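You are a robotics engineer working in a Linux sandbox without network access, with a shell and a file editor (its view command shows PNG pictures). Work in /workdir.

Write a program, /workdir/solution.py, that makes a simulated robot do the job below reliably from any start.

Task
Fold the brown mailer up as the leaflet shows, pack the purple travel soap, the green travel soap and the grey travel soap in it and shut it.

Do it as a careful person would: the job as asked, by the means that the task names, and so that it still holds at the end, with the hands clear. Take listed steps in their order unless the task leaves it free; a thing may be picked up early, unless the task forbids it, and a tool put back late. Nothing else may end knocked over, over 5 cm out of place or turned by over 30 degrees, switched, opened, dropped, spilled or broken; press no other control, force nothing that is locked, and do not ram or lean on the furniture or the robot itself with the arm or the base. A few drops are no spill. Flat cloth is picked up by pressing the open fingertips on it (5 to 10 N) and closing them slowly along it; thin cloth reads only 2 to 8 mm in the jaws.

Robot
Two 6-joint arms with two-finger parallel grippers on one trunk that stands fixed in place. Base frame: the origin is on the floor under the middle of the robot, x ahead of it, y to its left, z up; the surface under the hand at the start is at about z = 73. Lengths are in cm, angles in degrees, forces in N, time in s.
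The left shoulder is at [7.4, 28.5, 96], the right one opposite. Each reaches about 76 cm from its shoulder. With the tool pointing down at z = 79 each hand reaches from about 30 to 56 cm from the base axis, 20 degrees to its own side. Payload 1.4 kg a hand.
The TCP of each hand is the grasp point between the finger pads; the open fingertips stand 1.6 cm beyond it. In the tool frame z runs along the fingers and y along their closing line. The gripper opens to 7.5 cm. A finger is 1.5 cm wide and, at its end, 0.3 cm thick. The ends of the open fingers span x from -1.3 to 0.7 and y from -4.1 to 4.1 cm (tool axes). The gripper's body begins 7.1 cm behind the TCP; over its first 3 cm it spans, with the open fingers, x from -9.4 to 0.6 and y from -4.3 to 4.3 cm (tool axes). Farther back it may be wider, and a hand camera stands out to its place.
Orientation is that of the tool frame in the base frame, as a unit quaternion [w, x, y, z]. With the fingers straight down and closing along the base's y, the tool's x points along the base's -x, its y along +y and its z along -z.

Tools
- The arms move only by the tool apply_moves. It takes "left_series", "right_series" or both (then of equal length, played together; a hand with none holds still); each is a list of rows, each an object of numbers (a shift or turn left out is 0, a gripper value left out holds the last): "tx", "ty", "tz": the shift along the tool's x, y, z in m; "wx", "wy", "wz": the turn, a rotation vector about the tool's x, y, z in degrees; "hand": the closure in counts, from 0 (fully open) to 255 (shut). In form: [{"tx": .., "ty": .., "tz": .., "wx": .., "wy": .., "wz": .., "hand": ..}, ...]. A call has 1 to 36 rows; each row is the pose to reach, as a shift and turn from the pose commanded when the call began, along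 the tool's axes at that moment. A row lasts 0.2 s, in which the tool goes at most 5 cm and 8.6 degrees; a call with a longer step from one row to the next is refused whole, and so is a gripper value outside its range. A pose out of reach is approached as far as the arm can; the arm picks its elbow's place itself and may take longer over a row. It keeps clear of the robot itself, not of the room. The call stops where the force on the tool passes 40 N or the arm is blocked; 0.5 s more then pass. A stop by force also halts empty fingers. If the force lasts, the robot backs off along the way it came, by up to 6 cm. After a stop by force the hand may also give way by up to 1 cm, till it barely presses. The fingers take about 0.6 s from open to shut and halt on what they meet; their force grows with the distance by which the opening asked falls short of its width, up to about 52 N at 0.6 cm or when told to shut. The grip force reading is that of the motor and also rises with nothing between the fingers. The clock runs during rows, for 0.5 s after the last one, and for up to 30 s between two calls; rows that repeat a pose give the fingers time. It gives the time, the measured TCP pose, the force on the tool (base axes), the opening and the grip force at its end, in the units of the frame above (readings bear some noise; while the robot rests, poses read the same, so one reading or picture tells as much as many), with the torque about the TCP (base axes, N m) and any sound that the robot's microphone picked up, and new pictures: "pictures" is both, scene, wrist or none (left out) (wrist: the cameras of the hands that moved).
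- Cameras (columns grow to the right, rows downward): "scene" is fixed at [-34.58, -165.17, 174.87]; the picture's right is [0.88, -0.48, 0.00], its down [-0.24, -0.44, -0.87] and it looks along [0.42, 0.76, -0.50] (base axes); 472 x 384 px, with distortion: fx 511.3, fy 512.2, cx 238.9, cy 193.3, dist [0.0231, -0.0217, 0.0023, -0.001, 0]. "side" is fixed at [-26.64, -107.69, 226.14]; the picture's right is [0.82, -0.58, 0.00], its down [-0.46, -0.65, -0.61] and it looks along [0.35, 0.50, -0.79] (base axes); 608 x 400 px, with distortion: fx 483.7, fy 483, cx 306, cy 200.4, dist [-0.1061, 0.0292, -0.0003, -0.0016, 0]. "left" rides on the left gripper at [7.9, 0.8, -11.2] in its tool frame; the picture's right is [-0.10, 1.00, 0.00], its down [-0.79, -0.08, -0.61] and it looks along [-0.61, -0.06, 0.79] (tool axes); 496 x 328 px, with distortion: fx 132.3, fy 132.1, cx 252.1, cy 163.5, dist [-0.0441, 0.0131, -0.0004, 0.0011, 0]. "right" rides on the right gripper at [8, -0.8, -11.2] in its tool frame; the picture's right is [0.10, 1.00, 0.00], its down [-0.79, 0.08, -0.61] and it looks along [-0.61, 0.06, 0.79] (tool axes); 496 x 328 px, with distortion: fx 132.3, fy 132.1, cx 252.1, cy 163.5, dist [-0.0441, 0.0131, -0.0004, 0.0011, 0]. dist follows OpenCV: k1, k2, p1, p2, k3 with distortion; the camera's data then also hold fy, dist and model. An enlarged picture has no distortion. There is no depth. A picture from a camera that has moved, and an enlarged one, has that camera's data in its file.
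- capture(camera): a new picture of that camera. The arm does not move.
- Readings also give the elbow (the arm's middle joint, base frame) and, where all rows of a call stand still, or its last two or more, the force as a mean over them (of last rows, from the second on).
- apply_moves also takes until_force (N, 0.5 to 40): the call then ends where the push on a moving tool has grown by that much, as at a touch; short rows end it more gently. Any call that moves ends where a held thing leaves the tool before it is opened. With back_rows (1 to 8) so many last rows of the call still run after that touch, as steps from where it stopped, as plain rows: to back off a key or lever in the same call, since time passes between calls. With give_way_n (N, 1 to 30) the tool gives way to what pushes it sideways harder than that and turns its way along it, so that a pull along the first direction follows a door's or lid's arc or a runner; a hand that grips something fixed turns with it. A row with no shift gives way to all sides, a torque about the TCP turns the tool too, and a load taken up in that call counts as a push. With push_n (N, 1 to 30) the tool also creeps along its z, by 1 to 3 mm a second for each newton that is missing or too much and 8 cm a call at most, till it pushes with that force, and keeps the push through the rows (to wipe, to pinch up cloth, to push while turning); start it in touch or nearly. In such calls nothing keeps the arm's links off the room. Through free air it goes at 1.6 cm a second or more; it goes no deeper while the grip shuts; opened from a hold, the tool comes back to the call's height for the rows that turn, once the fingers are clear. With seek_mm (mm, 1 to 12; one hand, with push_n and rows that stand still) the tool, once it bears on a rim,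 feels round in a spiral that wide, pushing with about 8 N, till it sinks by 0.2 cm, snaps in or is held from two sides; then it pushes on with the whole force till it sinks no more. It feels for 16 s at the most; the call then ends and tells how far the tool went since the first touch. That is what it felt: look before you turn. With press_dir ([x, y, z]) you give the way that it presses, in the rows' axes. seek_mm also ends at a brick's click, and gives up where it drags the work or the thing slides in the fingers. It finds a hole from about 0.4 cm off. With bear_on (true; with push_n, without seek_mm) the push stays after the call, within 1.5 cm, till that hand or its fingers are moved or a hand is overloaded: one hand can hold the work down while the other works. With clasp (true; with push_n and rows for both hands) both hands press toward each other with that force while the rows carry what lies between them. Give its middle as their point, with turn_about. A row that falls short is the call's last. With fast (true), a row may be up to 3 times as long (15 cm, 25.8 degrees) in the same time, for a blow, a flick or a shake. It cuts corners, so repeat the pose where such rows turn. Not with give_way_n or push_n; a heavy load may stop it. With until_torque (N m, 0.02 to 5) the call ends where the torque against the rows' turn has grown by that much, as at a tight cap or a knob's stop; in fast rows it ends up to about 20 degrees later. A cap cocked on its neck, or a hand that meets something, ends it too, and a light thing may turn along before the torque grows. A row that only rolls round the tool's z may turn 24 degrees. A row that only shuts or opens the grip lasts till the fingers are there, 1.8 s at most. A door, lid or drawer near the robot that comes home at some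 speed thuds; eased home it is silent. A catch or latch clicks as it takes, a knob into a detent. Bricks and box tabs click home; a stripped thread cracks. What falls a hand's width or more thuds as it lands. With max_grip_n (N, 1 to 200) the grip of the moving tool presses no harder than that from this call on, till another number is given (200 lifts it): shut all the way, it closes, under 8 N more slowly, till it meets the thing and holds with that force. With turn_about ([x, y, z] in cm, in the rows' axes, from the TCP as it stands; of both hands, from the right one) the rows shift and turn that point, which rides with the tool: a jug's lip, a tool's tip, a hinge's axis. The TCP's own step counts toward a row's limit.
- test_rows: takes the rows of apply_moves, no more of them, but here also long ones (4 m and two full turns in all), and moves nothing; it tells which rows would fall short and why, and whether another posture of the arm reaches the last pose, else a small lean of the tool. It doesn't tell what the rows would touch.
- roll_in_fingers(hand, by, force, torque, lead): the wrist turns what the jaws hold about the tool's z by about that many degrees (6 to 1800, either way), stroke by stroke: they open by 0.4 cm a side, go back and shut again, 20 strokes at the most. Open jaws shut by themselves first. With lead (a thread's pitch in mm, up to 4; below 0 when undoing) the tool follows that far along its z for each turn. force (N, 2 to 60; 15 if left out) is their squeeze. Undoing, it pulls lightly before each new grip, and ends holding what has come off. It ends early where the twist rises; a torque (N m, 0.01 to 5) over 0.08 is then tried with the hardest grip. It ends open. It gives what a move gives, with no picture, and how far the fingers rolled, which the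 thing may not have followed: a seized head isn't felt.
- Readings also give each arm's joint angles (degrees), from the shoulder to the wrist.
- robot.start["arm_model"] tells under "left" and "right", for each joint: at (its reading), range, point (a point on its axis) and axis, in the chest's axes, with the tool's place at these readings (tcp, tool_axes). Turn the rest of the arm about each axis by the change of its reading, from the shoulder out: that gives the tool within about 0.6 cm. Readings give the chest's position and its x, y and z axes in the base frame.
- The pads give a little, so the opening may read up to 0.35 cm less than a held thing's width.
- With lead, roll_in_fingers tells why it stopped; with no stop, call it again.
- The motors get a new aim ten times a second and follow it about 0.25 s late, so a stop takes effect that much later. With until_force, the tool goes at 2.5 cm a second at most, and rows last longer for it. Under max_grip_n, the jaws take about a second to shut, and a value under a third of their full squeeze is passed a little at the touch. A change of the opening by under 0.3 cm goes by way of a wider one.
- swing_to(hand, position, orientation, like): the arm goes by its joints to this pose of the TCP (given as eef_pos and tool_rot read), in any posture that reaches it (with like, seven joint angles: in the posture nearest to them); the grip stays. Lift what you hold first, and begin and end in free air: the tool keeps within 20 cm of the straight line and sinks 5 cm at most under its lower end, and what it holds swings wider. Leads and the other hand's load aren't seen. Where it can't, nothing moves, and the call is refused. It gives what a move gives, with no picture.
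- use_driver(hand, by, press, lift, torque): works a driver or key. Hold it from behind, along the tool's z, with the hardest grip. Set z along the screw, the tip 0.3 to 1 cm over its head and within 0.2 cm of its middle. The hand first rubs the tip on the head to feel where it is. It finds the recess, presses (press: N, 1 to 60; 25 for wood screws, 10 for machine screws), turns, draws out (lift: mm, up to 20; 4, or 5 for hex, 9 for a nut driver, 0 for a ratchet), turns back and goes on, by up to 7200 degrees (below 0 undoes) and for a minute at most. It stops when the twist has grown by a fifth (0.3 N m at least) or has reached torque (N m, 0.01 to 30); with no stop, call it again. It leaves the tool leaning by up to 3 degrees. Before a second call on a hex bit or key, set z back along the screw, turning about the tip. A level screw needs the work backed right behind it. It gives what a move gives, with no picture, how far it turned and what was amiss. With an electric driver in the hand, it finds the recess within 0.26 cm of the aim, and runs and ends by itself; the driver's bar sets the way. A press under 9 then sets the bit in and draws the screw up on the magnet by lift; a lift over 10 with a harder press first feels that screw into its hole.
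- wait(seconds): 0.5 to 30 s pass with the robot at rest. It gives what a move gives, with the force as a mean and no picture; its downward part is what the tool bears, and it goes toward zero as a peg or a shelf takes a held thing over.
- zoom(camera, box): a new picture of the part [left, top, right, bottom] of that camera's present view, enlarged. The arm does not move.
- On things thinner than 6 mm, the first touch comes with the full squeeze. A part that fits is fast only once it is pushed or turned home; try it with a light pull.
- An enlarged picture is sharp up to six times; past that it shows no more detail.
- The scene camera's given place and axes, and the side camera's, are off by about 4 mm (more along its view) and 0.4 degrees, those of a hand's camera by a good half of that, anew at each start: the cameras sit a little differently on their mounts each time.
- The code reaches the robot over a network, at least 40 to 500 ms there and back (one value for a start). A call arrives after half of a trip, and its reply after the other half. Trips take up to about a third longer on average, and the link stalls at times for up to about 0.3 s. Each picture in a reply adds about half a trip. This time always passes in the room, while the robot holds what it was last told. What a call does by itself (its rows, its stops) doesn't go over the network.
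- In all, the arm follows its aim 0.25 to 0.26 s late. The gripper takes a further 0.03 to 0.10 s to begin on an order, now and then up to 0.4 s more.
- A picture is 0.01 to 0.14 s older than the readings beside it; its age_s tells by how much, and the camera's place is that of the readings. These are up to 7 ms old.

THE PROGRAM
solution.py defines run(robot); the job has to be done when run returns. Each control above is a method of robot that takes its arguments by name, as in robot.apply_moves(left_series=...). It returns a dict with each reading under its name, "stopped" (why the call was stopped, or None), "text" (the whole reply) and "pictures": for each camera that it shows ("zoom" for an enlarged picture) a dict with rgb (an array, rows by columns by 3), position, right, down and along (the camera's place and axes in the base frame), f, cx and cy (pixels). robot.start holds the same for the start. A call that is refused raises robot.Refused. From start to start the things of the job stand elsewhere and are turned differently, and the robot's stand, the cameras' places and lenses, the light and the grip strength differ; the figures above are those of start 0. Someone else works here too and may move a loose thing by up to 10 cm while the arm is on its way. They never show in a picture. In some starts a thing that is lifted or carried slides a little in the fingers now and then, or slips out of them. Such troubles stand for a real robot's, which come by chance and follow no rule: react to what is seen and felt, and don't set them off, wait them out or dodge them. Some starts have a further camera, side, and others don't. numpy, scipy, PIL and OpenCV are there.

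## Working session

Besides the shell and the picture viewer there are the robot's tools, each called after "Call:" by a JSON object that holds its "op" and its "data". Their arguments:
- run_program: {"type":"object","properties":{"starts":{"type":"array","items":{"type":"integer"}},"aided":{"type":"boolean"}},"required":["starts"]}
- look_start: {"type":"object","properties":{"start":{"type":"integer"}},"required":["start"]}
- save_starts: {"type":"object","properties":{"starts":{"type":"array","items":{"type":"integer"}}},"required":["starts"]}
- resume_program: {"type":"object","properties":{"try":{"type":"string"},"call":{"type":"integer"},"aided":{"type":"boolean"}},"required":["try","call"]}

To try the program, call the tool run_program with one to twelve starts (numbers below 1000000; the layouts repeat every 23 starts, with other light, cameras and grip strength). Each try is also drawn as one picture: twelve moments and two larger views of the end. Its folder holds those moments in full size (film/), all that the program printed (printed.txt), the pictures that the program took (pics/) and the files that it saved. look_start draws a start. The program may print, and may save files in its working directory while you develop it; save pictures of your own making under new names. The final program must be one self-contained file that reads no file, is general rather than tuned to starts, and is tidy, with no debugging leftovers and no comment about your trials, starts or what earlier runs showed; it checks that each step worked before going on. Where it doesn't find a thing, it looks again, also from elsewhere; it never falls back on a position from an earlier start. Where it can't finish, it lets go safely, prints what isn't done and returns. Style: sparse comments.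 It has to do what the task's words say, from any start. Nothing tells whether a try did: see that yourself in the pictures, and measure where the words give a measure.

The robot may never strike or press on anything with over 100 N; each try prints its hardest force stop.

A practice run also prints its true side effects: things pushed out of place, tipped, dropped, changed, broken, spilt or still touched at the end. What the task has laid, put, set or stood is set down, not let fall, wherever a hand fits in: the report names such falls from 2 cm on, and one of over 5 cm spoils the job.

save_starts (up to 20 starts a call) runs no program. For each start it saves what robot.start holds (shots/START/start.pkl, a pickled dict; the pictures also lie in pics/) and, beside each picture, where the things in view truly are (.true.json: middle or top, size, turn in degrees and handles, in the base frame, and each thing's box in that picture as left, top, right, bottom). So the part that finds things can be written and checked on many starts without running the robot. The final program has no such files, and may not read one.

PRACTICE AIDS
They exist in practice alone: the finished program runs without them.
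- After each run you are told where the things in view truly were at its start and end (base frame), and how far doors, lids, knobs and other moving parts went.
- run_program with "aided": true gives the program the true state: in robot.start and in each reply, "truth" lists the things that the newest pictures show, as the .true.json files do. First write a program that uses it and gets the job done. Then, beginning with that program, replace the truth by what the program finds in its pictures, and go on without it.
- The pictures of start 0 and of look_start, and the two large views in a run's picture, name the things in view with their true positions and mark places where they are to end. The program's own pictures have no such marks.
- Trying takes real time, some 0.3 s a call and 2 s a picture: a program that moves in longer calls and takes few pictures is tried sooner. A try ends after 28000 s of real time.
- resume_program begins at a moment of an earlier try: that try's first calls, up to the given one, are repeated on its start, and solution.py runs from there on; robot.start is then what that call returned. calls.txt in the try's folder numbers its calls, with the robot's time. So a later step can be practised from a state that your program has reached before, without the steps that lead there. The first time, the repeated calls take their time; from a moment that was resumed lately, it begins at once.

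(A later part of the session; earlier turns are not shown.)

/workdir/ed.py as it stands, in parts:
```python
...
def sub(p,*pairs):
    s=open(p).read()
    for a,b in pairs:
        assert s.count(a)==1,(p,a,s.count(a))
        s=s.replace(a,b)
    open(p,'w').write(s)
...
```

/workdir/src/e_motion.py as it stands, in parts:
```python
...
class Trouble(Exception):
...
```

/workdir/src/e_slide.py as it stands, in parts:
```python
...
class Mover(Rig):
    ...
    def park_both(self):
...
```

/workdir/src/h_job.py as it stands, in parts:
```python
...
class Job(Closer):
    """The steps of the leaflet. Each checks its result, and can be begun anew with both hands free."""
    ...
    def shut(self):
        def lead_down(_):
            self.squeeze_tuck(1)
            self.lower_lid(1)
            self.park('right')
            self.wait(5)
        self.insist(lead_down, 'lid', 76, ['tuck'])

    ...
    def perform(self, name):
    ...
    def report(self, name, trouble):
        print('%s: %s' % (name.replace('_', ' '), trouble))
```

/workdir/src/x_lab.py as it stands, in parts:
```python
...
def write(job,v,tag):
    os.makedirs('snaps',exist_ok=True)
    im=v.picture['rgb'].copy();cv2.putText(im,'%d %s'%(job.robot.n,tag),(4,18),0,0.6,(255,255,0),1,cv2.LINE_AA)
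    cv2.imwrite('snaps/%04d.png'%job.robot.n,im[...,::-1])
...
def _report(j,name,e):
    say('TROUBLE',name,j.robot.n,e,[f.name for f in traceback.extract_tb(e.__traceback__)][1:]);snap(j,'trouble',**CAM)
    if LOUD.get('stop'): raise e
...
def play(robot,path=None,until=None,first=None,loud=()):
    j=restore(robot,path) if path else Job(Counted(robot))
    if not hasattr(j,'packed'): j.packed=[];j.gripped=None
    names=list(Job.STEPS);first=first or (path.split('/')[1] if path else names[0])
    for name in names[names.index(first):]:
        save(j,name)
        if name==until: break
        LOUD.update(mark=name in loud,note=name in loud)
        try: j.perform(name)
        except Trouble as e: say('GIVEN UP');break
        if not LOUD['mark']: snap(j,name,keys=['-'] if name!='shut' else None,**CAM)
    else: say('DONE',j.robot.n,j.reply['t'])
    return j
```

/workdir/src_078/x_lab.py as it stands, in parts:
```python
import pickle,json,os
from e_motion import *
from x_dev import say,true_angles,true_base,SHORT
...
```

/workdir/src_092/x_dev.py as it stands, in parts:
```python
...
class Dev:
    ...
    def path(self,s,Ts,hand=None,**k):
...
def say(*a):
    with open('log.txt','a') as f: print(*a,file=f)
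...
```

```bash
cd /workdir; cat src/f_fold.py
```

```text
from e_slide import *

SIDE_OF = {1: 'right', -1: 'left'}
LETTER = {1: 'R', -1: 'L'}
PALM = np.array([0.6, 0, -7.1])


def on_wall(k, angle, x, r, off):
    """A point of the front (k = -1) or back wall: r from its crease, off outside its middle plane."""
    c, s = np.cos(np.radians(angle)), np.sin(np.radians(angle))
    return np.array([x, k * (5.4 + r * c + off * s), CARD / 2 + r * s - off * c])


class Folder(Mover):
    """The single folds. Poses are written for the box's right side; k = -1 mirrors them."""

    def tool(self, k, point, z, x, tip=TIP):
        m = np.array([k, 1, 1])
        return self.sight.box @ tip_at(m * point, axes(m * z, m * x), tip)

    def push(self, k, force):
        return self.sight.box[:3, :3] @ (np.array([k, 1, 1]) * force)

    def pry_pose(self, x, lean, height):
        R = rot([1, 0, 0], 2.2)
        return self.tool(1, [x, -5.55, height], R @ [-lean, 0, -1], R @ [1, 0, 0], [0.55, -3.85, 1.5])

    def pry(self, x, lean, rise):
        """One fingertip pins the front crease; the other grips the wall's edge and lifts it a little, by friction."""
        arm, axis, out = self.arms['right'], -self.sight.box[:3, 0], -self.sight.box[:3, 1]

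        def tip(which=1.0):
            return np.array([0.55, -which * (self.width('right') / 2 + 0.1), 1.5])

        def bear(T, which, force=20):
            return arm.within(arm.pressing(T, tip(which), -force * UP))

        def state(tag):
            self.note(tag, self.tip_in_box('right', tip()).round(2), self.tip_in_box('right', tip(-1)).round(2), self.width('right'))

        self.travel('right', self.pry_pose(x, lean, 2.5 + self.sight.angles['front'] / 9), OPEN)
        box = self.sight.box
        self.look(0.7, {'front': 3}, SIDES)
        if gap(box, self.sight.box)[0] > 2.5:
            raise Trouble('the blank has been moved')
        self.settle('right', self.pry_pose(x, lean, 1.3))
        self.move('right', [pose(-UP) @ self.command['right'], bear(self.sight.aim('right', self.pry_pose(x, lean, 0.1)), 0.3)], speed=0.7)
        for left in (2, 1, 0):
            for _ in range(2):
                self.move('right', [bear(self.reading('right'), 0.3)])
            self.jaws('right', 5.0, grip=11)
            state('shut')
            short = OPEN - self.width('right')
            if not (left and 0.5 < short < 1.8):
                break
            T = self.reading('right')
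            raised, step = turn(apply(T, tip(-1)), axis, -4) @ T, pose(-out * short / 2)
            self.move('right', [bear(raised, -1, 14), bear(step @ raised, -1, 14)], [5.0, OPEN], speed=0.8)
            self.move('right', [bear(step @ T, 0.3)], speed=0.8)
        T, width = self.reading('right'), self.width('right')
        self.move('right', [bear(turn(apply(T, tip()), axis, a) @ T, 1) for a in np.linspace(0, rise, 7)])
        self.brace = 'right', self.where('right'), -20 * UP, tip()
        state('rolled')
        self.mark('rolled')
        return width - 0.5 < self.width('right') > 5.5

    def lift_front(self, rise):
        """The left hand slides a finger under the pried edge and bends the wall half up."""
        attitude, opening = (92, 22, 90), 5.0
        tip = TIP - [0, np.sign(facing(-1, *attitude)[2, 1]) * (opening / 2 + 0.15), 0]
        x, lean = max(((x, lean) for lean in (0.6, 0.45, 0.3, 0.17) for x in (5, 2.7)),
                      key=lambda option: self.elbow_room('right', self.pry_pose(*option, 2.5)))
        self.travel('left', self.spot(-1, [8.5, -16.5, 1.5], attitude, tip), opening)
        if self.pry(x, lean, rise):
            self.lead(-1, [[8.5, y, z] for y, z in ((-15.5, 0.3), (-14.5, 0.15), (-10.6, 0.15))], attitude,
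                      [0 * UP, -2 * UP, [0, 1, -1.5]], 0.8, tip)
            self.mark('under', 'left', tip)
            self.jaws('right', OPEN)
            self.bend('left', self.wall_stage(-1, -1, 8.5, {0: attitude}, 5.7, tip), np.linspace(14, 68, 5), 3, tip)
            self.lead(-1, [[8.5, -16, 3]], attitude, tip=tip)
            self.sight.angles['front'] = 35
        self.move('right', [self.aim('right', self.pry_pose(x, lean, 0.3))], OPEN, 2.5)
        self.move('right', [self.aim('right', self.pry_pose(x, lean, height)) for height in (3, 7)], speed=2.5)

    def spot(self, k, point, attitude, tip=TIP):
        return self.sight.box @ tip_at(np.array([k, 1, 1]) * point, facing(k, *attitude), tip)

    def lead(self, k, path, attitude, force=(0, 0, 0), speed=1.2, tip=TIP):
        """Leads the fingertips through points of the box's frame."""
        side = SIDE_OF[k]
        attitude, force = np.broadcast_to(attitude, (len(path), 3)), np.broadcast_to(force, (len(path), 3))
        return self.move(side, [self.aim(side, self.spot(k, p, a, tip), self.push(k, f), tip) for p, a, f in zip(path, attitude, force)],
                         speed=speed)

    def hold(self, k, spot, attitude, force, height=1.0):
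        point = np.array([*spot, CARD])
        back = -slant(*attitude[:2])
        self.travel(SIDE_OF[k], self.spot(k, point + height * UP + 3 * back, attitude), 0)
        self.lead(k, [point + height * UP], attitude)
        self.lead(k, [point - 0.2 * UP, point], attitude, [0 * UP, -force * UP], 0.5)
        self.held = k, point, attitude
        self.brace = SIDE_OF[k], self.spot(k, point, attitude), -force * UP, TIP

    def unhold(self):
        k, point, attitude = self.held
        self.lead(k, [point, point + UP - 5 * slant(*attitude[:2])], attitude)

    def tip_in_box(self, side, tip=TIP):
        return apply(inv(self.sight.box) @ self.where(side), tip)

    def press(self, side, stages, speed=1.2, openings=None, tip=TIP):
        """Leads one hand through poses at which it exerts forces, while the holding hand bears against them."""
        holder, T, force, point = self.brace
        return self.together({side: [self.aim(side, P, f, tip) for P, f in stages],
                              holder: [self.aim(holder, T, force - f * [1, 1, 0], point) for _, f in stages]},
                             {} if openings is None else {side: openings}, speed)

    def bend(self, side, stage, angles, dwell, tip=TIP, limit=16):
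        """Folds a panel against a load that is learnt on the way. stage(angle) gives pose, normal and expected load."""
        extra = 0.0
        for angle in np.r_[angles, [angles[-1]] * 4]:
            T, normal, load = stage(angle)
            self.press(side, [(T, normal * (load + extra))], tip=tip)
            lag = (apply(T, tip) - apply(self.where(side), tip)) @ normal
            self.note(round(angle), self.tip_in_box(side, tip).round(1), round(lag, 2), round(load + extra, 1), self.tip_in_box(other(side)).round(1))
            if angle == angles[-1] and lag < 0.2:
                break
            give = normal @ np.linalg.solve(self.arms[side].stiffness(T, tip), normal)
            extra = np.clip(extra + np.clip(0.7 * lag / give, -2, 2), -load, limit - load)
        self.wait(dwell)
        self.mark('peak')
        back = [stage(a) for a in np.linspace(angle, 0.6 * angle - 15, 9)]
        self.press(side, [(T, n * (load + extra) * max(0, 1 - i / 6)) for i, (T, n, _) in enumerate(back)], tip=tip)

    def wall_stage(self, k, wall, x, attitudes, r=6.1, tip=TIP):
        def stage(angle):
            attitude = [np.interp(angle, list(attitudes), v) for v in zip(*attitudes.values())]
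            normal = self.push(k, on_wall(wall, angle, 0, 0, 0) - on_wall(wall, angle, 0, 0, 1))
            return self.spot(k, on_wall(wall, angle, x, r, 0.35), attitude, tip), normal, 2 + angle / 25
        return stage

    def under_lid(self):
        rest, presser, rod = self.sight.angles['front'], (85, 66, 0), (75 - heading(self.sight.box), 18, 90)
        arc = [on_wall(-1, a, 0, 5.3, -0.25) for a in np.linspace(rest + 8, 0, 7)]
        self.travel('right', self.spot(1, [4, 32, 3], rod), 0)
        self.travel('left', self.spot(-1, arc[0] + 4 * UP, presser), 0)
        self.lead(-1, arc[:1], presser)
        self.lead(-1, arc, presser, np.outer(np.linspace(0, 4, 7), -UP), 0.3)
        self.lead(1, [[1.5, 15.5, 2.2]], rod)
        self.mark('under', 'right')
        self.lead(-1, arc[::-1] + [arc[0] + 3 * UP], presser, speed=0.8)
        self.hold(-1, (-1, -1.5), (90, 52, 90), 17, 3)
        self.mark('holding', 'left')

    def bend_front(self, y, attitude, peak, dwell):
        x = max((2.5, 0, -2.5), key=lambda x: self.elbow_room('right', self.spot(1, [x, y, CARD], attitude)))
        self.hold(1, (x, y), attitude, 15)
        stage = self.wall_stage(-1, -1, 5 - x, {30: (95, 19, 90), 95: (97, 21, 90), 148: (105, 30, 90)})
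        start = self.sight.angles['front'] - 6
        self.travel('left', pose(-3 * self.sight.box[:3, 1]) @ stage(start)[0], 0)
        self.bend('left', stage, np.linspace(start, peak, 2 + int((peak - start) / 14)), dwell)
        self.sight.angles['front'] = max(start, 0.62 * (peak - 14))
        self.lead(-1, [[5 - x, -13, 5]], (95, 22, 90))
        self.mark('front')
        self.lead(1, [[x, y, CARD], [x, 0.8 * y, 4], [x + 0.5, 0.3 * y, 11]], attitude, speed=2)

    def grip_front(self, k, dip=65, x=4.5):
        side, attitude = SIDE_OF[k], (180, dip, 0)
        x = max((x, 2.5, -2.5), key=lambda x: min(2.5, self.elbow_room(side, self.spot(k, [x, -5.4, 4.5], attitude))))
        grasp = self.spot(k, [x, -5.4, 4.5], attitude)
        self.travel(side, self.spot(k, [x, -6, 9], attitude), 4.5)
        self.lead(k, [[x, -5.8, 4.5]], attitude)
        self.move(side, [self.aim(side, grasp)], 0, grip=200)
        self.wait(1)
        self.gripped = side, inv(self.sight.box) @ grasp

    def shift_box(self, goal, press=1.5, lean=0):
        side, grasp = self.gripped
        box, grasp = self.sight.box, turn([0, -5.4, 0], [1, 0, 0], lean) @ grasp
        self.move(side, [self.aim(side, blend(box, goal, u) @ grasp, -press * UP) for u in np.linspace(0, 1, 7)[1:]])
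        self.sight.box = goal
        self.brace = side, goal @ grasp, -press * UP, TIP

    def let_go(self):
        (side, grasp), self.gripped = self.gripped, None
        self.jaws(side, 3.5)
        self.move(side, [self.aim(side, pose(5 * UP) @ self.sight.box @ grasp)])

    def fold_ear(self, k, wall, peak=150):
        name = ('ear_b' if wall > 0 else 'ear_f') + LETTER[k]
        angle, start = self.sight.angles['back' if wall > 0 else 'front'], min(self.sight.angles[name], 20)

        def attitude(a):
            return np.interp(a, [30, 110], [165, 148]) if wall > 0 else 172, 27, 90

        def point(a, r=3.7, off=0.6):
            c, s = np.cos(np.radians(a)), np.sin(np.radians(a))
            return on_wall(wall, angle, 10 + r * c + off * s, 1.3, off * c - r * s)

        def stage(a, load):
            return self.spot(k, point(a), attitude(a)), self.push(k, unit(point(a, off=0) - point(a))) * load

        self.travel(SIDE_OF[k], self.spot(k, point(start, 7, 3), attitude(0)), 0)
        self.lead(k, [point(start, 3.7, 2.5), point(start)], attitude(0))
        self.mark('at ear', SIDE_OF[k])
        self.press(SIDE_OF[k], [stage(a, np.clip(a / 20, 0, 2.5)) for a in np.linspace(start, peak, 12)])
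        self.wait(3)
        self.mark('ear peak', SIDE_OF[k])
        self.press(SIDE_OF[k], [stage(a, 0) for a in (110, 90, 70)])
        self.lead(k, [point(40, 5.5), point(30, 8)], attitude(0), speed=2)
        self.sight.angles[name] = 83

    def jaw_pose(self, k, point, dip, opening=0, lean=27):
        """The hand points in at the side wall, jaws above each other, with the lower fingertip at the point."""
        z = slant(180, dip) + [0, np.tan(np.radians(lean)), 0]
        return self.tool(k, point, z, np.array([0, -1.0, 0]), TIP - [0, k * (opening / 2 + 0.15), 0])

    def under_side(self, k):
        side, flat = SIDE_OF[k], self.sight.box
        self.travel(side, self.jaw_pose(k, [29, -3.5, 1.5], 24), 0)
        self.shift_box(flat @ turn([-k * 10.33, 0, 0], [0, -k, 0], 16), 0)
        tilted, self.sight.box = self.sight.box, flat
        self.mark('tilt')
        self.move(side, [self.aim(side, self.jaw_pose(k, [21, -2, 1.3], 23))])
        self.sight.box = tilted
        self.shift_box(flat, 9, 8)
        self.mark('lowered', side)

    def side_sweep(self, k, stages, y=-0.5, lean=27):
        """stages: the outer wall's angle, the lower fingertip's height on it, the hand's dip, its push and its opening."""
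        poses = []
        for angle, r, dip, load, opening in stages:
            c, s = np.cos(np.radians(angle)), np.sin(np.radians(angle))
            poses.append((self.jaw_pose(k, [10.33 + r * c + 0.3 * s, y, 0.15 + r * s - 0.3 * c], dip, opening, lean),
                          self.push(k, [-s * load, 0, c * load])))
        self.press(SIDE_OF[k], poses, openings=[s[-1] for s in stages])
        self.mark(str(stages[-1]), SIDE_OF[k])

    def raise_side(self, k):
        side = SIDE_OF[k]
        self.side_sweep(k, [(12, 8, 23, 1, 0), (20, 6.2, 23, 1, 0), (40, 6, 23, 2, 0), (60, 6, 24, 2, 0), (75, 6, 25, 2.5, 0), (90, 6, 27, 3, 0)])

    def leave_side(self, k):
        self.side_sweep(k, [(70, 6, 25, 1.5, 0), (50, 6, 23, 0.5, 0), (35, 7, 23, 0, 0)])
        self.move(SIDE_OF[k], [self.aim(SIDE_OF[k], self.jaw_pose(k, [23, -1, 4], 24))], speed=3)
        self.sight.angles['outer' + LETTER[k]] = 38

    def roll_side(self, k):
        """Rolls the inner wall over between the open jaws, and keeps the double wall pinched."""
        side, self.clicks = SIDE_OF[k], 0
        self.travel(side, self.jaw_pose(k, [23, -1, 2], 24), 0)
        self.side_sweep(k, [(15, 8.5, 24, 0, 0), (25, 6.5, 24, 0, 2), (45, 5.5, 24, 0.5, 6), (60, 5.5, 24, 1, 6), (75, 5.5, 26, 1.5, 6),
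                            (90, 5.5, 30, 2, 6), (90, 5.5, 45, 2, 6), (90, 5.5, 65, 2, 6)])
        self.side_sweep(k, [(90, 5.5, 78, 2, 6.6), (90, 4.3, 90, 1, 6.2), (90, 3, 90, 0, 5.2), (90, 2, 90, 0, 3.9)], 1.0, 32)
        self.side_sweep(k, [(90, 1.5, 90, 0, 2.4), (90, 1.3, 90, 0, 1.6)], 1.5, 36)
        self.sight.angles.update({'outer' + LETTER[k]: 90, 'top' + LETTER[k]: 80, 'inner' + LETTER[k]: 100,
                                  'ear_f' + LETTER[k]: 90, 'ear_b' + LETTER[k]: 90})
        self.clamp_side(k)

    def bear_on_side(self, k, force, opening, grip=None):
        side, seat = SIDE_OF[k], self.jaw_pose(k, [10.33, 1.5, 1.3], 90, 0.4, 36)
        self.move(side, [self.aim(side, seat, -force * UP, PALM, (13, 22))], opening, 0.8, grip)
        self.brace = side, seat, -force * UP, TIP
        self.mark('f%d %s' % (force, opening), side)

    def clamp_side(self, k):
        self.bear_on_side(k, 0, 0, 200)
        self.bear_on_side(k, 0, 1.4)
        self.bear_on_side(k, 8, 1.4)
        self.bear_on_side(k, 8, 0, 8)

    def seat_side(self, k):
        """Presses the top down with the palm; the tabs click as the jaws let the inner wall slide."""
        for attempt in range(3):
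            if attempt:
                self.clamp_side(k)
            self.bear_on_side(k, 29, 0)
            self.bear_on_side(k, 29, 1.4)
            self.bear_on_side(k, 8, 1.4)
            if self.clicks >= 2:
                break
        self.bear_on_side(k, 8, 0, 30)
        self.sight.angles.update({'top' + LETTER[k]: 90, 'inner' + LETTER[k]: 90})

    def right_back_wall(self, k):
        """Pinches this side's back ear and draws the back wall upright by it."""
        side, angle = SIDE_OF[k], self.sight.angles['back']

        def pinch(x, r=2.5):
            return self.jaw_pose(k, on_wall(1, angle, x + 0.15, r, -3.0), 90, 0, 12)

        self.travel(side, pinch(11, 9), 4.5)
        self.move(side, [self.aim(side, T) for T in (pinch(11), pinch(10))], [4.5, 2])
        self.jaws(side, 0)
        self.mark('pinched', side)
        box = self.sight.box
        T = box @ turn([0, 5.4, 0], [1, 0, 0], 88.5 - angle) @ inv(box) @ pinch(10)
        self.move(side, [self.aim(side, T)])
        self.brace = side, T, 0 * UP, TIP
        self.mark('back', side)

    def mark(self, *a):
        pass

    def note(self, *a):
        pass
```

```bash
cd /workdir; cat src/g_lid.py src/h_job.py
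```

```text
from f_fold import *


class Closer(Folder):
    """Packs the mailer and shuts it."""

    def free_side(self, k):
        side = SIDE_OF[k]
        self.bear_on_side(k, 0, 2.4)
        T = self.where(side)
        self.move(side, [self.aim(side, pose(d * UP - d * T[:3, 2] / 2) @ T) for d in (2, 7)], speed=2)

    def soap_grasp(self, side, soap, flips=(1, -1)):
        """The upright grasp on a soap at that pose that leaves the arm most room, or None."""
        clearances = self.room_check(side, OPEN)
        grasps = [soap @ tip_at([0, 0, -0.25], axes([-0.17 * flip, 0, -1], [flip, 0, 0]), np.array([-1, 0, 1.5])) for flip in flips]
        rooms = [min(clearances(pose(h * UP) @ T)[[0, 2]].min() for h in (0, 8)) for T in grasps]
        return grasps[np.argmax(rooms)] if max(rooms) > 1.2 else None

    def holds_soap(self, side):
        return abs(self.width(side) - SOAP[1] + 0.15) < 0.5

    def pick(self, kind):
        """Tells whether the soap is now in the hand."""
        side = self.soap_side(kind)
        self.travel(side, pose(7 * UP) @ self.soap_grasp(side, self.soaps[kind]), OPEN)
        if self.look_at_soap(side, kind) > 2:
            return False
        grasp = self.soap_grasp(side, self.soaps[kind])
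        if grasp is None or gap(grasp, self.where(side))[1] > 25:
            return False
        self.move(side, [self.aim(side, pose(h * UP) @ grasp) for h in (3.5, 0)])
        self.jaws(side, 0, grip=20)
        if not self.holds_soap(side):
            self.jaws(side, OPEN)
            self.move(side, [self.aim(side, pose(7 * UP) @ grasp)])
            return False
        self.carrying = self.soaps.pop(kind)
        return True

    def set_down(self, side, goal):
        if not (self.holds_soap(side) and self.move(side, [self.aim(side, pose(-0.2 * UP) @ goal)]) and self.holds_soap(side)):
            raise Trouble('a soap slipped')
        self.mark('placed', side)
        self.carrying = None
        self.jaws(side, 5.8)

    def pack(self, kind):
        """Carries a soap low over the table, lifts it over the side wall and sets it on the others."""
        side = self.soap_side(kind)
        if not self.pick(kind):
            return
        grasp, under = self.where(side), [F[2, 3] + SOAP[2] for F in self.packed if abs(F[0, 3]) < 7]
        place = pose([0, 0.3, max(under, default=CARD + SOAP[2] / 2)])
        try:
            goal = self.soap_grasp(side, self.sight.box @ place)
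            if goal is None:
                raise Trouble('the mailer is out of reach')
            above = pose((10.7 - place[2, 3]) * UP) @ goal
            self.move(side, [self.aim(side, pose(3 * UP) @ grasp)], speed=2)
            beside = pose([0, 20 * OUTWARD[side], -6.8]) @ above
            if self.holds_soap(side) and self.room_check(side, SOAP[1])(beside).min() > 0.8:
                self.travel(side, beside)
            if self.holds_soap(side):
                self.travel(side, above)
                self.settle(side, above, 0.25)
            self.set_down(side, goal)
        except Trouble:
            self.soaps[kind] = self.carrying
            if self.holds_soap(side):
                self.put_back(side, kind, grasp)
                raise
            self.find_fallen(side, kind)
            return
        self.packed.append(place)
        self.move(side, [self.aim(side, above)], speed=2.5)

    def put_back(self, side, kind, grasp):
        soap = self.soaps.pop(kind)
        try:
            self.travel(side, pose(3 * UP) @ grasp)
            self.set_down(side, grasp)
        finally:
            self.soaps[kind], self.carrying = soap, None

    def find_fallen(self, side, kind):
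        """After a slip: the soap lies in the mailer or somewhere on the table."""
        self.carrying, T = None, self.where(side)
        self.move(side, [self.aim(side, pose(max(1, TABLE + 14 - T[2, 3]) * UP) @ T)], speed=2.5)
        self.jaws(side, OPEN)
        views, floor = [self.capture(side)], hull(apply(self.sight.box, [[x, y, 0] for x in (-7, 7) for y in (-3, 3)]))
        inner, score = max((find_soap(views, kind, floor, TABLE + CARD + n * SOAP[2]) for n in range(len(self.packed) + 1)),
                           key=lambda found: found[1])
        outer, other_score = find_soap(views, kind, disc(T[:3, 3], 16))
        if score > max(SURE - 0.1, other_score - 0.1):
            del self.soaps[kind]
            self.packed.append(inv(self.sight.box) @ inner)
        else:
            self.soaps[kind] = outer if other_score > SURE else self.seek_soap(side, kind)
        self.note('fallen', kind, score, other_score)

    def panel(self, name, **angles):
        return self.sight.box @ panel_frames({**self.sight.angles, **angles})[name]

    def fold_wing(self, k, peak=171, dwell=0):
        """One finger leads the wing round; the other stays behind the lid, and the jaws press the fold."""
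        side, lid, m = SIDE_OF[k], self.panel('lid'), np.array([k, 1, 1])
        z = rot([0, 1, 0], -15) @ [-np.cos(0.35), -np.sin(0.35), 0]
        R = axes(m * z, m * (rot([0, 1, 0], -15) @ [np.sin(0.35), -np.cos(0.35), 0]))
        front = np.sign(R[2, 1])

        def stage(angle, load, d=4.4, off=0.35, room=0.8):
            c, s = np.cos(np.radians(angle)), np.sin(np.radians(angle))
            point = m * [9.22 + d * c + off * s, 18.6, CARD / 2 + d * s - off * c]
            opening = max(0, (point - m * [9.22, 18.6, 0]) @ R[:, 1] * front - 0.15 + room)
            T = lid @ tip_at(point, R, TIP + [0, front * (opening / 2 + 0.15), 0])
            return T, lid[:3, :3] @ (m * [-s, 0, c]) * load, opening

        def run(stages):
            self.press(side, [s[:2] for s in stages], openings=[s[2] for s in stages])

        self.travel(side, stage(0, 0, 8.5, 2.2)[0], 0)
        run([stage(0, 0, 4.4, 2.2), stage(0, 0)] + [stage(a, 0.6 + a / 60) for a in range(15, 61, 15)])
        run([stage(a, 0.6 + a / 60) for a in range(75, 106, 15)] + [stage(120, 2.6, 5), stage(135, 2.6, 5.5)])
        run([(T, self.push(k, [-2, 0, 0]), w) for T, _, w in (stage(150, 0, 5.2, 0.15, 0.3), stage(peak, 0, 5, 0.15, 0))])
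        if dwell:
            self.wait(dwell)
        run([stage(a, 0, 5) for a in (140, 120, 100, 80)] + [stage(50, 0, 7)])
        self.mark('off', side)
        self.sight.angles['wing' + LETTER[k]] = 90

    def crease_tuck(self, k, peak=100):
        """Pinches the tuck and turns it down."""
        side = SIDE_OF[k]

        def pinch(angle, d=3.5, behind=0):
            F = self.panel('tuck', tuck=angle)
            return F @ tip_at([k * 2, 23.18 + d, CARD / 2 - behind], axes([-0.8 * k, -1, 0], [k, 0, 0]))

        self.travel(side, pinch(30, 8, 2), OPEN)
        self.move(side, [self.aim(side, pinch(30, 3.5, 2))])
        self.mark('around', side)
        self.move(side, [self.aim(side, pinch(30, 3.5, b)) for b in (1, 0)], [3, 0], 0.3, 20)
        self.mark('pinched', side)
        self.move(side, [self.aim(side, pinch(a)) for a in np.linspace(30, peak, 8)])
        self.mark('peak', side)
        rest = 0.62 * (peak - 14)
        self.move(side, [self.aim(side, pinch(a)) for a in np.linspace(peak, rest, 5)])
        self.jaws(side, 4)
        self.move(side, [self.aim(side, pinch(rest, 10))])
        self.sight.angles['tuck'] = rest
        self.mark('off', side)

    def astride(self, k, point, dip, finger, opening):
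        """The jaws astride the fold between lid and tuck, with the front (-1) or rear (1) fingertip at the point."""
        R = axes(slant(90, dip) - [0.7 * k, 0, 0], [k, 0, 0])
        tip = TIP + [0, finger * np.sign(R[1, 1]) * opening / 2, 0]
        return self.sight.box @ tip_at(point, R, tip), tip

    def lid_frames(self, rise, tuck=0):
        return panel_frames({**self.sight.angles, 'lid': 180 - self.sight.angles['back'] - rise, 'tuck': tuck})

    def squeeze_tuck(self, k):
        """The front finger presses the tuck in toward the upright lid, till both lie between the jaws."""
        side = SIDE_OF[k]

        def stage(rise, tuck, dip, opening, load, lift=0):
            F = self.lid_frames(rise, tuck)['tuck']
            T, tip = self.astride(k, apply(F, [0, 27.9, -lift]), dip, -1, opening)
            return T, self.sight.box[:3, :3] @ F[:3, 2] * load, tip

        rise, tuck = 180 - self.sight.angles['back'] - self.sight.angles['lid'], self.sight.angles['tuck']
        stages = [(rise, tuck, 65, OPEN, 0), (92, max(tuck, 60), 72, OPEN, 2), (87, max(tuck, 80), 80, OPEN, 3), (85, 100, 86, 5.9, 4),
                  (84, 120, 94, 4.5, 4.5)]
        self.travel(side, stage(*stages[0], 2)[0], OPEN)
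        self.move(side, [self.aim(side, *stage(*s)) for s in stages], [s[3] for s in stages], 1.0, 200)
        self.mark('squeezed', side)

    def lower_lid(self, k):
        """Leads the squeezed fold down till the tuck is behind the front wall, lets it go there and presses the lid home."""
        side, extra = SIDE_OF[k], 0.0

        def run(*stages, press=0):
            nonlocal extra
            commands = []
            for rise, dip, opening in stages:
                F = self.lid_frames(rise)['lid']
                T, tip = self.astride(k, apply(F, [0, 19.9, 0]), dip, 1, opening)
                normal = self.sight.box[:3, :3] @ F[:3, 2]
                commands.append(self.aim(side, T, normal * (np.interp(rise, [30, 90], [3, 0.5]) + extra + press), tip))
            self.move(side, commands, [s[2] for s in stages], 1.0)
            lag = (apply(T, tip) - apply(self.where(side), tip)) @ normal
            extra = np.clip(extra + np.clip(0.7 * lag / (normal @ np.linalg.solve(self.arms[side].stiffness(T, tip), normal)), -1.5, 1.5), -2, 6)
            self.note('lag', round(lag, 2), 'extra', round(extra, 1))
            self.mark(str(stages[-1]), side)
            return lag

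        for rise in (65, 50, 40, 31, 31, 31, 31):
            if run((rise, rise + 16, 4.5)) < 0.35 and rise == 31:
                break
        self.sight.angles['back'] = 91
        run((28, 60, 4.4), (26, 70, 4.8), (24, 70, 6), (22, 70, OPEN))
        run((15, 66, OPEN), (8, 63, OPEN), (0, 60, OPEN), press=1)
        run((0, 60, OPEN), press=4)
        self.wait(8)
        T = self.where(side)
        self.move(side, [self.aim(side, pose(h * UP) @ T) for h in (0, 2, 7)])
        self.sight.angles.update(lid=90, tuck=90)
from g_lid import *

WALLS = {'back': 5, 'lid': 5, 'front': 5}
OUTERS = {**WALLS, 'outerR': 5, 'outerL': 5}


class Job(Closer):
    """The steps of the leaflet. Each checks its result, and can be begun anew with both hands free."""

    def measure(self, *folds):
        self.look(1.5, {**WALLS, **dict.fromkeys(folds, 10)})

    def insist(self, step, name, least, also=()):
        """Repeats a fold till the pictures show that it stands at that angle at least."""
        for attempt in range(4):
            if self.sight.angles[name] > least:
                return
            if attempt == 3:
                raise Trouble('the fold "%s" springs back too far' % name)
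            step(attempt)
            self.measure(name, *also)

    def put_aside(self, kind, keep_off):
        """One move of a soap toward a place off these outlines; without any, toward an easy grasp."""
        side = self.soap_side(kind)
        for place, slides in self.soap_places(kind, keep_off):
            if slides:
                self.slide_soap(kind, place)
                return True
            if self.soap_grasp(side, self.soaps[kind]) is not None:
                break
        return False

    def clear_table(self, goal):
        lanes = [hull([[x, y] for x in (31, goal[0, 3] + 9) for y in (-40, 40)]), disc(goal[:3, 3], 27), disc(np.array([41, 0]), 28)]
        for _ in range(12):
            keep_off = self.sweep(goal) + lanes
            in_way = [kind for kind, soap in self.soaps.items()
                      if distance(keep_off, np.vstack([soap_outline(soap), soap[:2, 3]])).min() < 0.8]
            if not in_way:
                return
            if not any(self.put_aside(kind, keep_off) for kind in sorted(in_way, key=lambda k: -abs(self.soaps[k][1, 3]))):
                break
        raise Trouble('the soaps could not be put out of the way')

    def drag_into_place(self):
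        goal = self.work_place()
        for strokes in range(12):
            self.clear_table(goal)
            if max(np.divide(gap(self.sight.box, goal), [2, 5])) < max(1, strokes / 4) and self.flat_room(self.sight.box) > 1:
                return
            self.drag_blank(self.next_stroke(self.sight.box, goal))
        raise Trouble('the blank could not be laid out')

    def lay_out(self):
        self.drag_into_place()
        self.check_soaps()
        self.clear_table(self.work_place())

    def start_front(self):
        if self.sight.angles['front'] < 12 and max(np.divide(gap(self.sight.box, self.work_place()), [3.5, 8])) > 1:
            self.drag_into_place()
        self.insist(lambda attempt: self.lift_front((10, 8, 11)[attempt]), 'front', 25)

    def raise_back(self):
        def fold(_):
            self.start_front()
            self.under_lid()
            self.sight.angles['front'] -= 5
            azimuth = 75 - heading(self.sight.box)
            attitudes = {angle: (azimuth, dip, 90) for angle, dip in ((45, 17), (95, 20), (120, 35), (148, 50))}
            self.bend('right', self.wall_stage(1, 1, 1, attitudes), np.linspace(44, 148, 10), 12)
            self.unhold()
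            self.lead(1, [[3, 18, 9]], (azimuth, 25, 90))
            self.sight.angles.update(back=79, lid=-12)
            self.park('left')
        self.insist(fold, 'back', 64)

    def raise_front(self):
        def finish(attempt):
            self.bend_front(3.7, (150, 62, -32), 146 + 3 * attempt, 12)
            self.park('left')
        self.insist(lambda _: self.bend_front(0, (180, 60, 0), 105, 1), 'front', 45)
        self.insist(finish, 'front', 78, ['ear_fL', 'ear_fR'])

    def take(self, k, dip=65, force=6, x=41):
        """Grips the front wall, unless this hand has it already, and brings the box in front of the robot."""
        if not self.gripped:
            self.grip_front(k, dip)
            self.shift_box(on_table(x, -k, -90), force)
            self.look(1.5, WALLS)

    def fold_ears(self, k):
        def fold(wall):
            self.take(-k)
            self.fold_ear(k, wall)
        for wall, name in ((-1, 'ear_f'), (1, 'ear_b')):
            self.insist(lambda _: fold(wall), name + LETTER[k], 58)

    def ears_left(self):
        self.fold_ears(-1)
        self.hand_over()

    def ears_right(self):
        self.fold_ears(1)

    def hand_over(self):
        if self.gripped:
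            side = self.gripped[0]
            self.let_go()
            self.park(side)
            self.look(1.0, WALLS)

    def fold_outer(self, k, dip):
        def fold(_):
            self.take(-k, dip)
            self.under_side(k)
            self.raise_side(k)
            self.leave_side(k)
        self.insist(fold, 'outer' + LETTER[k], 25)

    def outer_right(self):
        self.fold_outer(1, 65)
        self.hand_over()

    def outer_left(self):
        self.fold_outer(-1, 78)
        if self.gripped:
            self.let_go()
        self.look(1.0, OUTERS)

    def unlocked(self):
        return [k for k in (-1, 1) if self.sight.angles['outer' + LETTER[k]] < 80]

    def lock_sides(self):
        """For the first double wall the other hand keeps the back wall upright, then the front wall."""
        todo = self.unlocked()
        if len(todo) == 2:
            self.right_back_wall(1)
            self.sight.angles['back'] = 87
            self.look(1.0, OUTERS)
            self.roll_side(-1)
            self.jaws('right', 3)
            self.move('right', [pose(8 * UP) @ self.command['right']])
            self.look(1.0, {**WALLS, 'outerR': 5})
            self.grip_front(1, 72, 6)
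            self.seat_side(-1)
            self.let_go()
            self.look(1.0, {**WALLS, 'outerR': 5})
        elif todo:
            self.take(-todo[0], 72)
        if todo:
            self.roll_side(todo[-1])
            self.seat_side(todo[-1])
            self.sight.angles['front'] = 89
            for k in todo[::-1]:
                self.free_side(k)
            self.park(SIDE_OF[todo[-1]])
            self.hand_over()
            self.measure('outerR', 'outerL')
        if self.unlocked():
            raise Trouble('a side wall did not lock')

    def pack_soaps(self):
        for _ in range(16):
            if not self.soaps:
                self.park_both()
                self.look(1.0, WALLS)
                return
            kind = min(self.soaps, key=lambda k: (self.soap_side(k), self.soaps[k][0, 3]))
            side = self.soap_side(kind)
            if abs(self.where(other(side))[1, 3]) < 25:
                self.park(other(side))
            if self.soap_grasp(side, self.soaps[kind]) is None:
                self.put_aside(kind, [])
            else:
                self.pack(kind)
        raise Trouble('the soaps could not be packed')

    def fold_wings(self):
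        def fold(k, attempt):
            self.take(-k, 65, 5, 40 + k)
            self.fold_wing(k, 171, 3 * attempt)
            self.park(SIDE_OF[k])
            self.let_go()
            self.park(SIDE_OF[-k])
        for k in (1, -1):
            self.insist(lambda attempt: fold(k, attempt), 'wing' + LETTER[k], 78)

    def fold_tuck(self):
        self.insist(lambda _: self.crease_tuck(1), 'tuck', 30)

    def shut(self):
        def lead_down(_):
            self.squeeze_tuck(1)
            self.lower_lid(1)
            self.park('right')
            self.wait(5)
        self.insist(lead_down, 'lid', 76, ['tuck'])

    def recover(self, folds):
        """Frees both hands and measures the mailer anew."""
        self.gripped = None
        for side in SIDES:
            try:
                self.withdraw(side)
            except Trouble:
                pass
        self.park_both()
        if self.table is not None:
            self.measure(*folds)

    STEPS = {
        'survey': (), 'lay_out': (), 'start_front': ('front',), 'raise_back': ('front', 'back'),
        'raise_front': ('front', 'ear_fL', 'ear_fR'), 'ears_left': ('front', 'ear_fL', 'ear_bL'), 'ears_right': ('ear_fR', 'ear_bR'),
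        'outer_right': ('outerR',), 'outer_left': ('outerL',), 'lock_sides': ('back', 'outerR', 'outerL', 'innerR', 'innerL'),
        'pack_soaps': (), 'fold_wings': ('wingR', 'wingL'), 'fold_tuck': ('tuck',), 'shut': ('lid', 'tuck'),
    }

    def perform(self, name):
        for attempt in range(4):
            try:
                if attempt:
                    self.recover(self.STEPS[name])
                return getattr(self, name)()
            except Trouble as trouble:
                self.report(name, trouble)
                if attempt == 3:
                    raise

    def report(self, name, trouble):
        print('%s: %s' % (name.replace('_', ' '), trouble))
```

```bash
cd /workdir; cat ed.py logs.sh show.sh; cat >> src/h_job.py <<'EOF'

    def give_up(self):
        try:
            self.free_hands()
        except Exception as trouble:
            self.report('letting go', trouble)


def run(robot):
    job = Job(robot)
    todo = list(job.STEPS)
    try:
        while todo:
            job.perform(todo[0])
            del todo[0]
    except Exception:
        job.give_up()
        print('Not done:', ', '.join(todo).replace('_', ' '))
    else:
        print('The mailer is folded, packed and shut.')
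EOF
python3 - <<'EOF'
from ed import *
sub('src/h_job.py',
("""    def recover(self, folds):
        \"\"\"Frees both hands and measures the mailer anew.\"\"\"
        self.gripped = None
""","""    def free_hands(self):
        self.gripped = None
"""),
("""        self.park_both()
        if self.table is not None:
""","""        self.park_both()

    def recover(self, folds):
        self.free_hands()
        if self.table is not None:
"""),
("except Trouble as trouble:\n                self.report(name","except Exception as trouble:\n                self.report(name"),
("""        def lead_down(_):
""","""        def lead_down(_):
            if self.sight.angles['lid'] > 20:
                raise Trouble('the lid is half shut')
"""))
sub('src/x_lab.py',("        except Trouble as e: say('GIVEN UP');break","        except Exception as e: say('GIVEN UP',repr(e));LOUD.get('stop') or j.give_up();break"),
("say('TROUBLE',name,j.robot.n,e,","say('TROUBLE',name,j.robot.n,repr(e),"))
EOF
cat > build.py <<'EOF'
import re,ast,sys
parts=['a_core','b_model','c_shape','d_sight','d_table','e_motion','e_slide','f_fold','g_lid','h_job']
doc='''"""Folds the mailer, packs the three soaps in it and shuts it.

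Lengths are in cm, angles in degrees, forces in N. The mailer is tracked by fitting the edges of a folding
model to the pictures; the same fit learns how far the soft arms and the cameras are from their readings.
"""
'''
out=doc
for i,p in enumerate(parts):
    s=open('src/%s.py'%p).read()
    s=re.sub(r'^from [a-h]_\w+ import \*\n+','',s)
    s=re.sub(r'\n    def (mark|note)\(self, \*a\):\n        pass\n','',s)
    s=re.sub(r'^ *self\.(mark|note|closeup)\(.*\n','',s,flags=re.M)
    s=re.sub(r'        def state\(tag\):\n\n','',s)
    s=re.sub(r'^ *state\(.*\n','',s,flags=re.M)
    out+=('\n\n' if i else '')+s.strip('\n')+'\n'
ast.parse(out)
open(sys.argv[1] if len(sys.argv)>1 else 'final.py','w').write(out)
print(out.count('\n'),'lines')
EOF
python3 build.py; python3 -m pyflakes final.py 2>&1 | head; cat > solution.py <<'EOF'
import sys
sys.path.insert(0,'/workdir/src')
from x_lab import *
def run(robot):
    LOUD.update(keep=True)
    play(robot,loud=['shut'])
EOF
python3 dry2.py end 3 | tail -20
```

```text
import os;os.chdir('/workdir')
def sub(p,*pairs):
    s=open(p).read()
    for a,b in pairs:
        assert s.count(a)==1,(p,a,s.count(a))
        s=s.replace(a,b)
    open(p,'w').write(s)
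def between(p,a,b):
    s=open(p).read();i=s.index(a);return s[i:s.index(b,i)]
#!/bin/bash
n=${R:-$(ls /workdir/runs | sort | tail -1 | cut -c1-3)}
for d in /workdir/runs/${n}_start${S:-*}; do echo "=== $d"; sed -e ':a;N;$!ba;s/\n      tip/ tip/g' $d/log.txt | sed -E "s/'//g; s/  +/ /g; s/: / /g; s/np.float64//g; s/\[ /[/g;s/ \]/]/g;s/apply_moves //" | grep -E "${G:-.}" | cut -c1-${C:-200} | tail -${N:-40}; tail -${P:-8} $d/printed.txt; done
#!/bin/bash
d=$(ls -d /workdir/runs/*/ | sort | tail -1); echo $d; sed -e ':a;N;$!ba;s/\n      tip/ tip/g' $d/log.txt | sed -E "s/'//g; s/  +/ /g; s/: / /g" | cut -c1-${C:-220} | tail -${N:-40}; tail -${P:-12} $d/printed.txt
rm -f /workdir/v.png; python3 /workdir/montage.py ${1:-4} ${2:-0.8} $(ls $d/snaps/*.png | tail -${M:-12} | head -${H:-99})
1932 lines
python3.13: No module named pyflakes
3 t 611 cpu 18 AT [43.  6.] ; PRY (2.7, 0.6, 10) ; @press:114/bend/bend_front NEAR 0.7; DONE 308 611.4 
```

Call:
{"op": "run_program", "data": {"starts": [3], "aided": true}}

```text
start 3: the program ran to its end; ended at 943 s after 479 calls; force stops 0; side effects: none; picture: runs/099_start3/film.png
truly, at the start (base frame, cm): brown mailer middle [47.1, -7.4, 73.1], turned -113.0 degrees; travel soap middle [41.1, 27.5, 73.9], turned -109.0 degrees; brown mailer inside top [47.4, -7.6, 73.3], turned -113.0 degrees; travel soap middle [62.4, 40.4, 73.9], turned -146.0 degrees; travel soap middle [47.1, -32.7, 73.9], turned 88.0 degrees; brown mailer left front ear middle [43.7, 7.5, 73.1], turned to -0.0 degrees (shut 90.0, open 0.0); brown mailer right front ear middle [34.0, -15.4, 73.1], turned to -0.0 degrees (shut 90.0, open 0.0); brown mailer front wall middle [38.7, -3.9, 73.1], turned to -0.0 degrees (shut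 90.0, open 0.0); brown mailer left wall top middle [54.0, 9.2, 73.1], turned to 0.0 degrees (shut 90.0, open 0.0); brown mailer left outer wall middle [52.5, 5.5, 73.1], turned to -0.0 degrees (shut 90.0, open 0.0); brown mailer left inner wall middle [55.5, 12.8, 73.1], turned to 0.0 degrees (shut 90.0, open 0.0); brown mailer right outer wall middle [41.6, -20.3, 73.1], turned to -0.0 degrees (shut 90.0, open 0.0); brown mailer right wall top middle [40.1, -24.0, 73.1], turned to 0.0 degrees (shut 90.0, open 0.0); brown mailer right inner wall middle [38.6, -27.6, 73.1], turned to 0.0 degrees (shut 90.0, open 0.0); brown mailer right back ear middle [50.5, -22.3, 73.1], turned to 0.0 degrees (shut 90.0, open 0.0); brown mailer left back ear middle [60.1, 0.6, 73.1], turned to 0.0 degrees (shut 90.0, open 0.0)
truly, at the end (base frame, cm): brown mailer middle [40.7, -0.1, 73.1], turned -91.0 degrees; travel soap middle [40.7, -0.5, 74.2], turned 91.0 degrees; brown mailer inside top [41.1, -0.1, 73.3], turned -91.0 degrees; travel soap middle [40.5, -0.6, 76.0], turned 90.0 degrees; travel soap middle [40.4, 0.3, 77.8], turned -92.0 degrees; brown mailer right wall top middle [40.5, -10.1, 80.5], turned to 89.8 degrees (shut 90.0, open 0.0); brown mailer left wall top middle [40.8, 9.9, 80.5], turned to 90.1 degrees (shut 90.0, open 0.0); brown mailer right front ear middle [37.4, -10.0, 76.7], turned to 89.7 degrees (shut 90.0, open 0.0); brown mailer left front ear middle [37.8, 10.0, 76.7], turned to 89.6 degrees (shut 90.0, open 0.0); brown mailer right outer wall middle [40.5, -10.4, 76.8], turned to 89.6 degrees (shut 90.0, open 0.0); brown mailer left outer wall middle [40.8, 10.3, 76.8], turned to 89.6 degrees (shut 90.0, open 0.0); brown mailer right lid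 wing middle [40.7, -9.3, 77.5], turned to 89.2 degrees (shut 90.0, open 0.0); brown mailer right inner wall middle [40.5, -9.7, 76.9], turned to 89.7 degrees (shut 90.0, open 0.0); brown mailer left inner wall middle [40.8, 9.6, 76.9], turned to 89.3 degrees (shut 90.0, open 0.0); brown mailer left lid wing middle [41.0, 9.2, 77.5], turned to 89.2 degrees (shut 90.0, open 0.0); brown mailer right back ear middle [43.4, -10.1, 76.6], turned to 89.5 degrees (shut 90.0, open 0.0)
truly, parts that move: brown mailer left front ear turns from 90 (shut) to 0 (open) degrees: -0 at the start, -22.1 to 159.5 on the way, 89.6 at the end; brown mailer right front ear turns from 90 (shut) to 0 (open) degrees: -0 at the start, -22.1 to 160.5 on the way, 89.7 at the end; brown mailer front wall turns from 90 (shut) to 0 (open) degrees: -0 at the start, -0 to 144.7 on the way, 88.7 at the end; brown mailer left wall top turns from 90 (shut) to 0 (open) degrees: 0 at the start, 0 to 91.2 on the way, 90.1 at the end; brown mailer left outer wall turns from 90 (shut) to 0 (open) degrees: -0 at the start, -0 to 90.3 on the way, 89.6 at the end; brown mailer left inner wall turns from 90 (shut) to 0 (open) degrees: 0 at the start, 0 to 105.6 on the way, 89.3 at the end; brown mailer right outer wall turns from 90 (shut) to 0 (open) degrees: -0 at the start, -0 to 90.3 on the way, 89.6 at the end; brown mailer right wall top turns from 90 (shut) to 0 (open) degrees: 0 at the start, -0.1 to 99.4 on the way, 89.8 at the end
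```

```bash
cd /workdir; G='^(==|TROUBLE|GIVEN|DONE| !| soap|#)' N=70 ./logs.sh
```

```text
=== /workdir/runs/099_start3
== next survey 0 t 0.0
# 11 survey ([47.1, -7.4], -113.0, 0) {}
== next lay_out 11 t 16.0
 soap 14 grey off 0.2 [47.3 -32.7] 88 true ([47.1, -32.7, 73.9], 88.0)
 soap 19 grey off 0.3 [45.7 -47.3] 87 true ([45.3, -47.3, 73.9], 87.0)
 soap 26 purple off 6.8 [45.6 32.3] 72 true ([45.6, 32.4, 73.9], -108.0)
 soap 28 purple off 0.1 [45.5 32.4] 72 true ([45.6, 32.4, 73.9], -108.0)
 soap 33 purple off 0.5 [45.7 46.5] 71 true ([45.9, 46.5, 73.9], -108.0)
# 64 lay_out ([43.2, 5.1], -170.0, 0) {}
== next start_front 64 t 120.3
# 100 start_front ([42.8, 4.5], -174.0, 0) {}
== next raise_back 100 t 187.9
# 134 raise_back ([42.9, 4.8], -174.0, 0) {}
== next raise_front 134 t 272.4
# 178 raise_front ([42.9, 4.8], -174.0, 0) {}
== next ears_left 178 t 363.6
# 212 ears_left ([40.2, 0.2], -90.0, 0) {}
== next ears_right 212 t 423.9
# 241 ears_right ([40.7, 1.0], -90.0, 0) {}
== next outer_right 241 t 477.5
# 258 outer_right ([39.9, 1.7], -89.0, 0) {}
== next outer_left 258 t 507.6
# 284 outer_left ([40.3, -0.6], -91.0, 0) {}
== next lock_sides 284 t 552.5
 ! 296 stopped in row 2 (left hand) the held thing left the tool; the commanded pose is now the measured one
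 ! 301 heard click, click
 ! 325 stopped in row 2 (right hand) the held thing left the tool; the commanded pose is now the measured one
 ! 327 heard click, click
# 343 lock_sides ([41.2, -0.7], -92.0, 0) {}
== next pack_soaps 343 t 656.6
 soap 346 purple off 0.0 [45.7 46.5] 71 true ([45.9, 46.5, 73.9], -108.0)
 soap 360 green off 0.5 [61.9 40.4] 34 true ([62.4, 40.4, 73.9], -146.0)
 soap 365 green off 0.5 [47.5 38.] 33 true ([47.8, 38.0, 73.9], -146.0)
 soap 368 green off 0.2 [47.4 38.1] 34 true ([47.8, 38.0, 73.9], -146.0)
 soap 381 grey off 0.5 [45.5 -47.7] 89 true ([45.3, -47.3, 73.9], 87.0)
# 397 pack_soaps ([41.4, -0.8], -92.0, 0) {}
== next fold_wings 397 t 785.1
# 442 fold_wings ([39.3, -0.5], -91.0, 0) {}
== next fold_tuck 442 t 868.4
# 454 fold_tuck ([40.7, -0.1], -91.0, 0) {}
== next shut 454 t 892.1
# 458 squeezed ([40.7, -0.1], -91.0, 0) {tuck 122, wingR 86, wingL 87, back 88, topR 90, topL 90, ear_bR 90, front 89, innerR 90, outerR 90} tip [0.13 4.18 15.43] F [-0.1 1.3 -3.9] w 4.51
# 460 (65, 81, 4.5) ([40.7, -0.1], -91.0, 0) {tuck 125, lid 14, wingR 86, wingL 87, topR 90, back 91, front 89, topL 90, innerR 90, outerR 90, ear_bR 90} tip [-0.04 1.07 14.03] F [-0.5 -1.1 -2.5] w 4.
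# 462 (50, 66, 4.5) ([40.7, -0.1], -91.0, 0) {tuck 126, lid 29, wingR 87, wingL 87, front 89, topR 90, back 91, topL 90, innerR 90, ear_fR 90, outerR 90} tip [-0.14 -0.47 12.66] F [-1. -0.8 -3.8] w 4.
# 464 (40, 56, 4.5) ([40.7, -0.1], -91.0, 0) {tuck 120, lid 48, front 89, wingR 88, topR 90, wingL 88, back 91, topL 90, innerR 90, ear_fR 90, outerR 90} tip [-0.15 -1.97 10.96] F [-1.3 0.6 -5.] w 4.5
# 466 (31, 47, 4.5) ([40.7, -0.1], -91.0, 0) {tuck 116, lid 63, front 89, wingR 89, topR 90, wingL 89, back 91, ear_fR 90, innerR 90, topL 90, outerR 90} tip [-0.03 -2.79 9.27] F [-0.8 1.4 -3.7] w 4.5
# 468 (22, 70, 7.5) ([40.7, -0.1], -91.0, 0) {tuck 105, lid 67, front 89, wingR 89, topR 90, ear_fR 90, wingL 89, innerR 90, back 91, topL 90, outerR 90} tip [0.01 -4.66 8.97] F [0.1 -1.2 -2.7] w 7.47
# 470 (0, 60, 7.5) ([40.7, -0.1], -91.0, 0) {front 89, tuck 88, lid 92, ear_fR 90, wingR 89, topR 90, innerR 90, outerR 90, ear_fL 90, back 91, wingL 89} tip [0.24 -5.53 5.6] F [-1.4 1.9 -6.4] w 7.47
# 472 (0, 60, 7.5) ([40.7, -0.1], -91.0, 0) {front 89, tuck 88, lid 92, ear_fR 90, wingR 89, topR 90, innerR 90, outerR 90, ear_fL 90, back 91, wingL 89} tip [0.23 -5.62 5.5] F [-1.6 1.2 -9.5] w 7.47
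DONE 479 941.6
```

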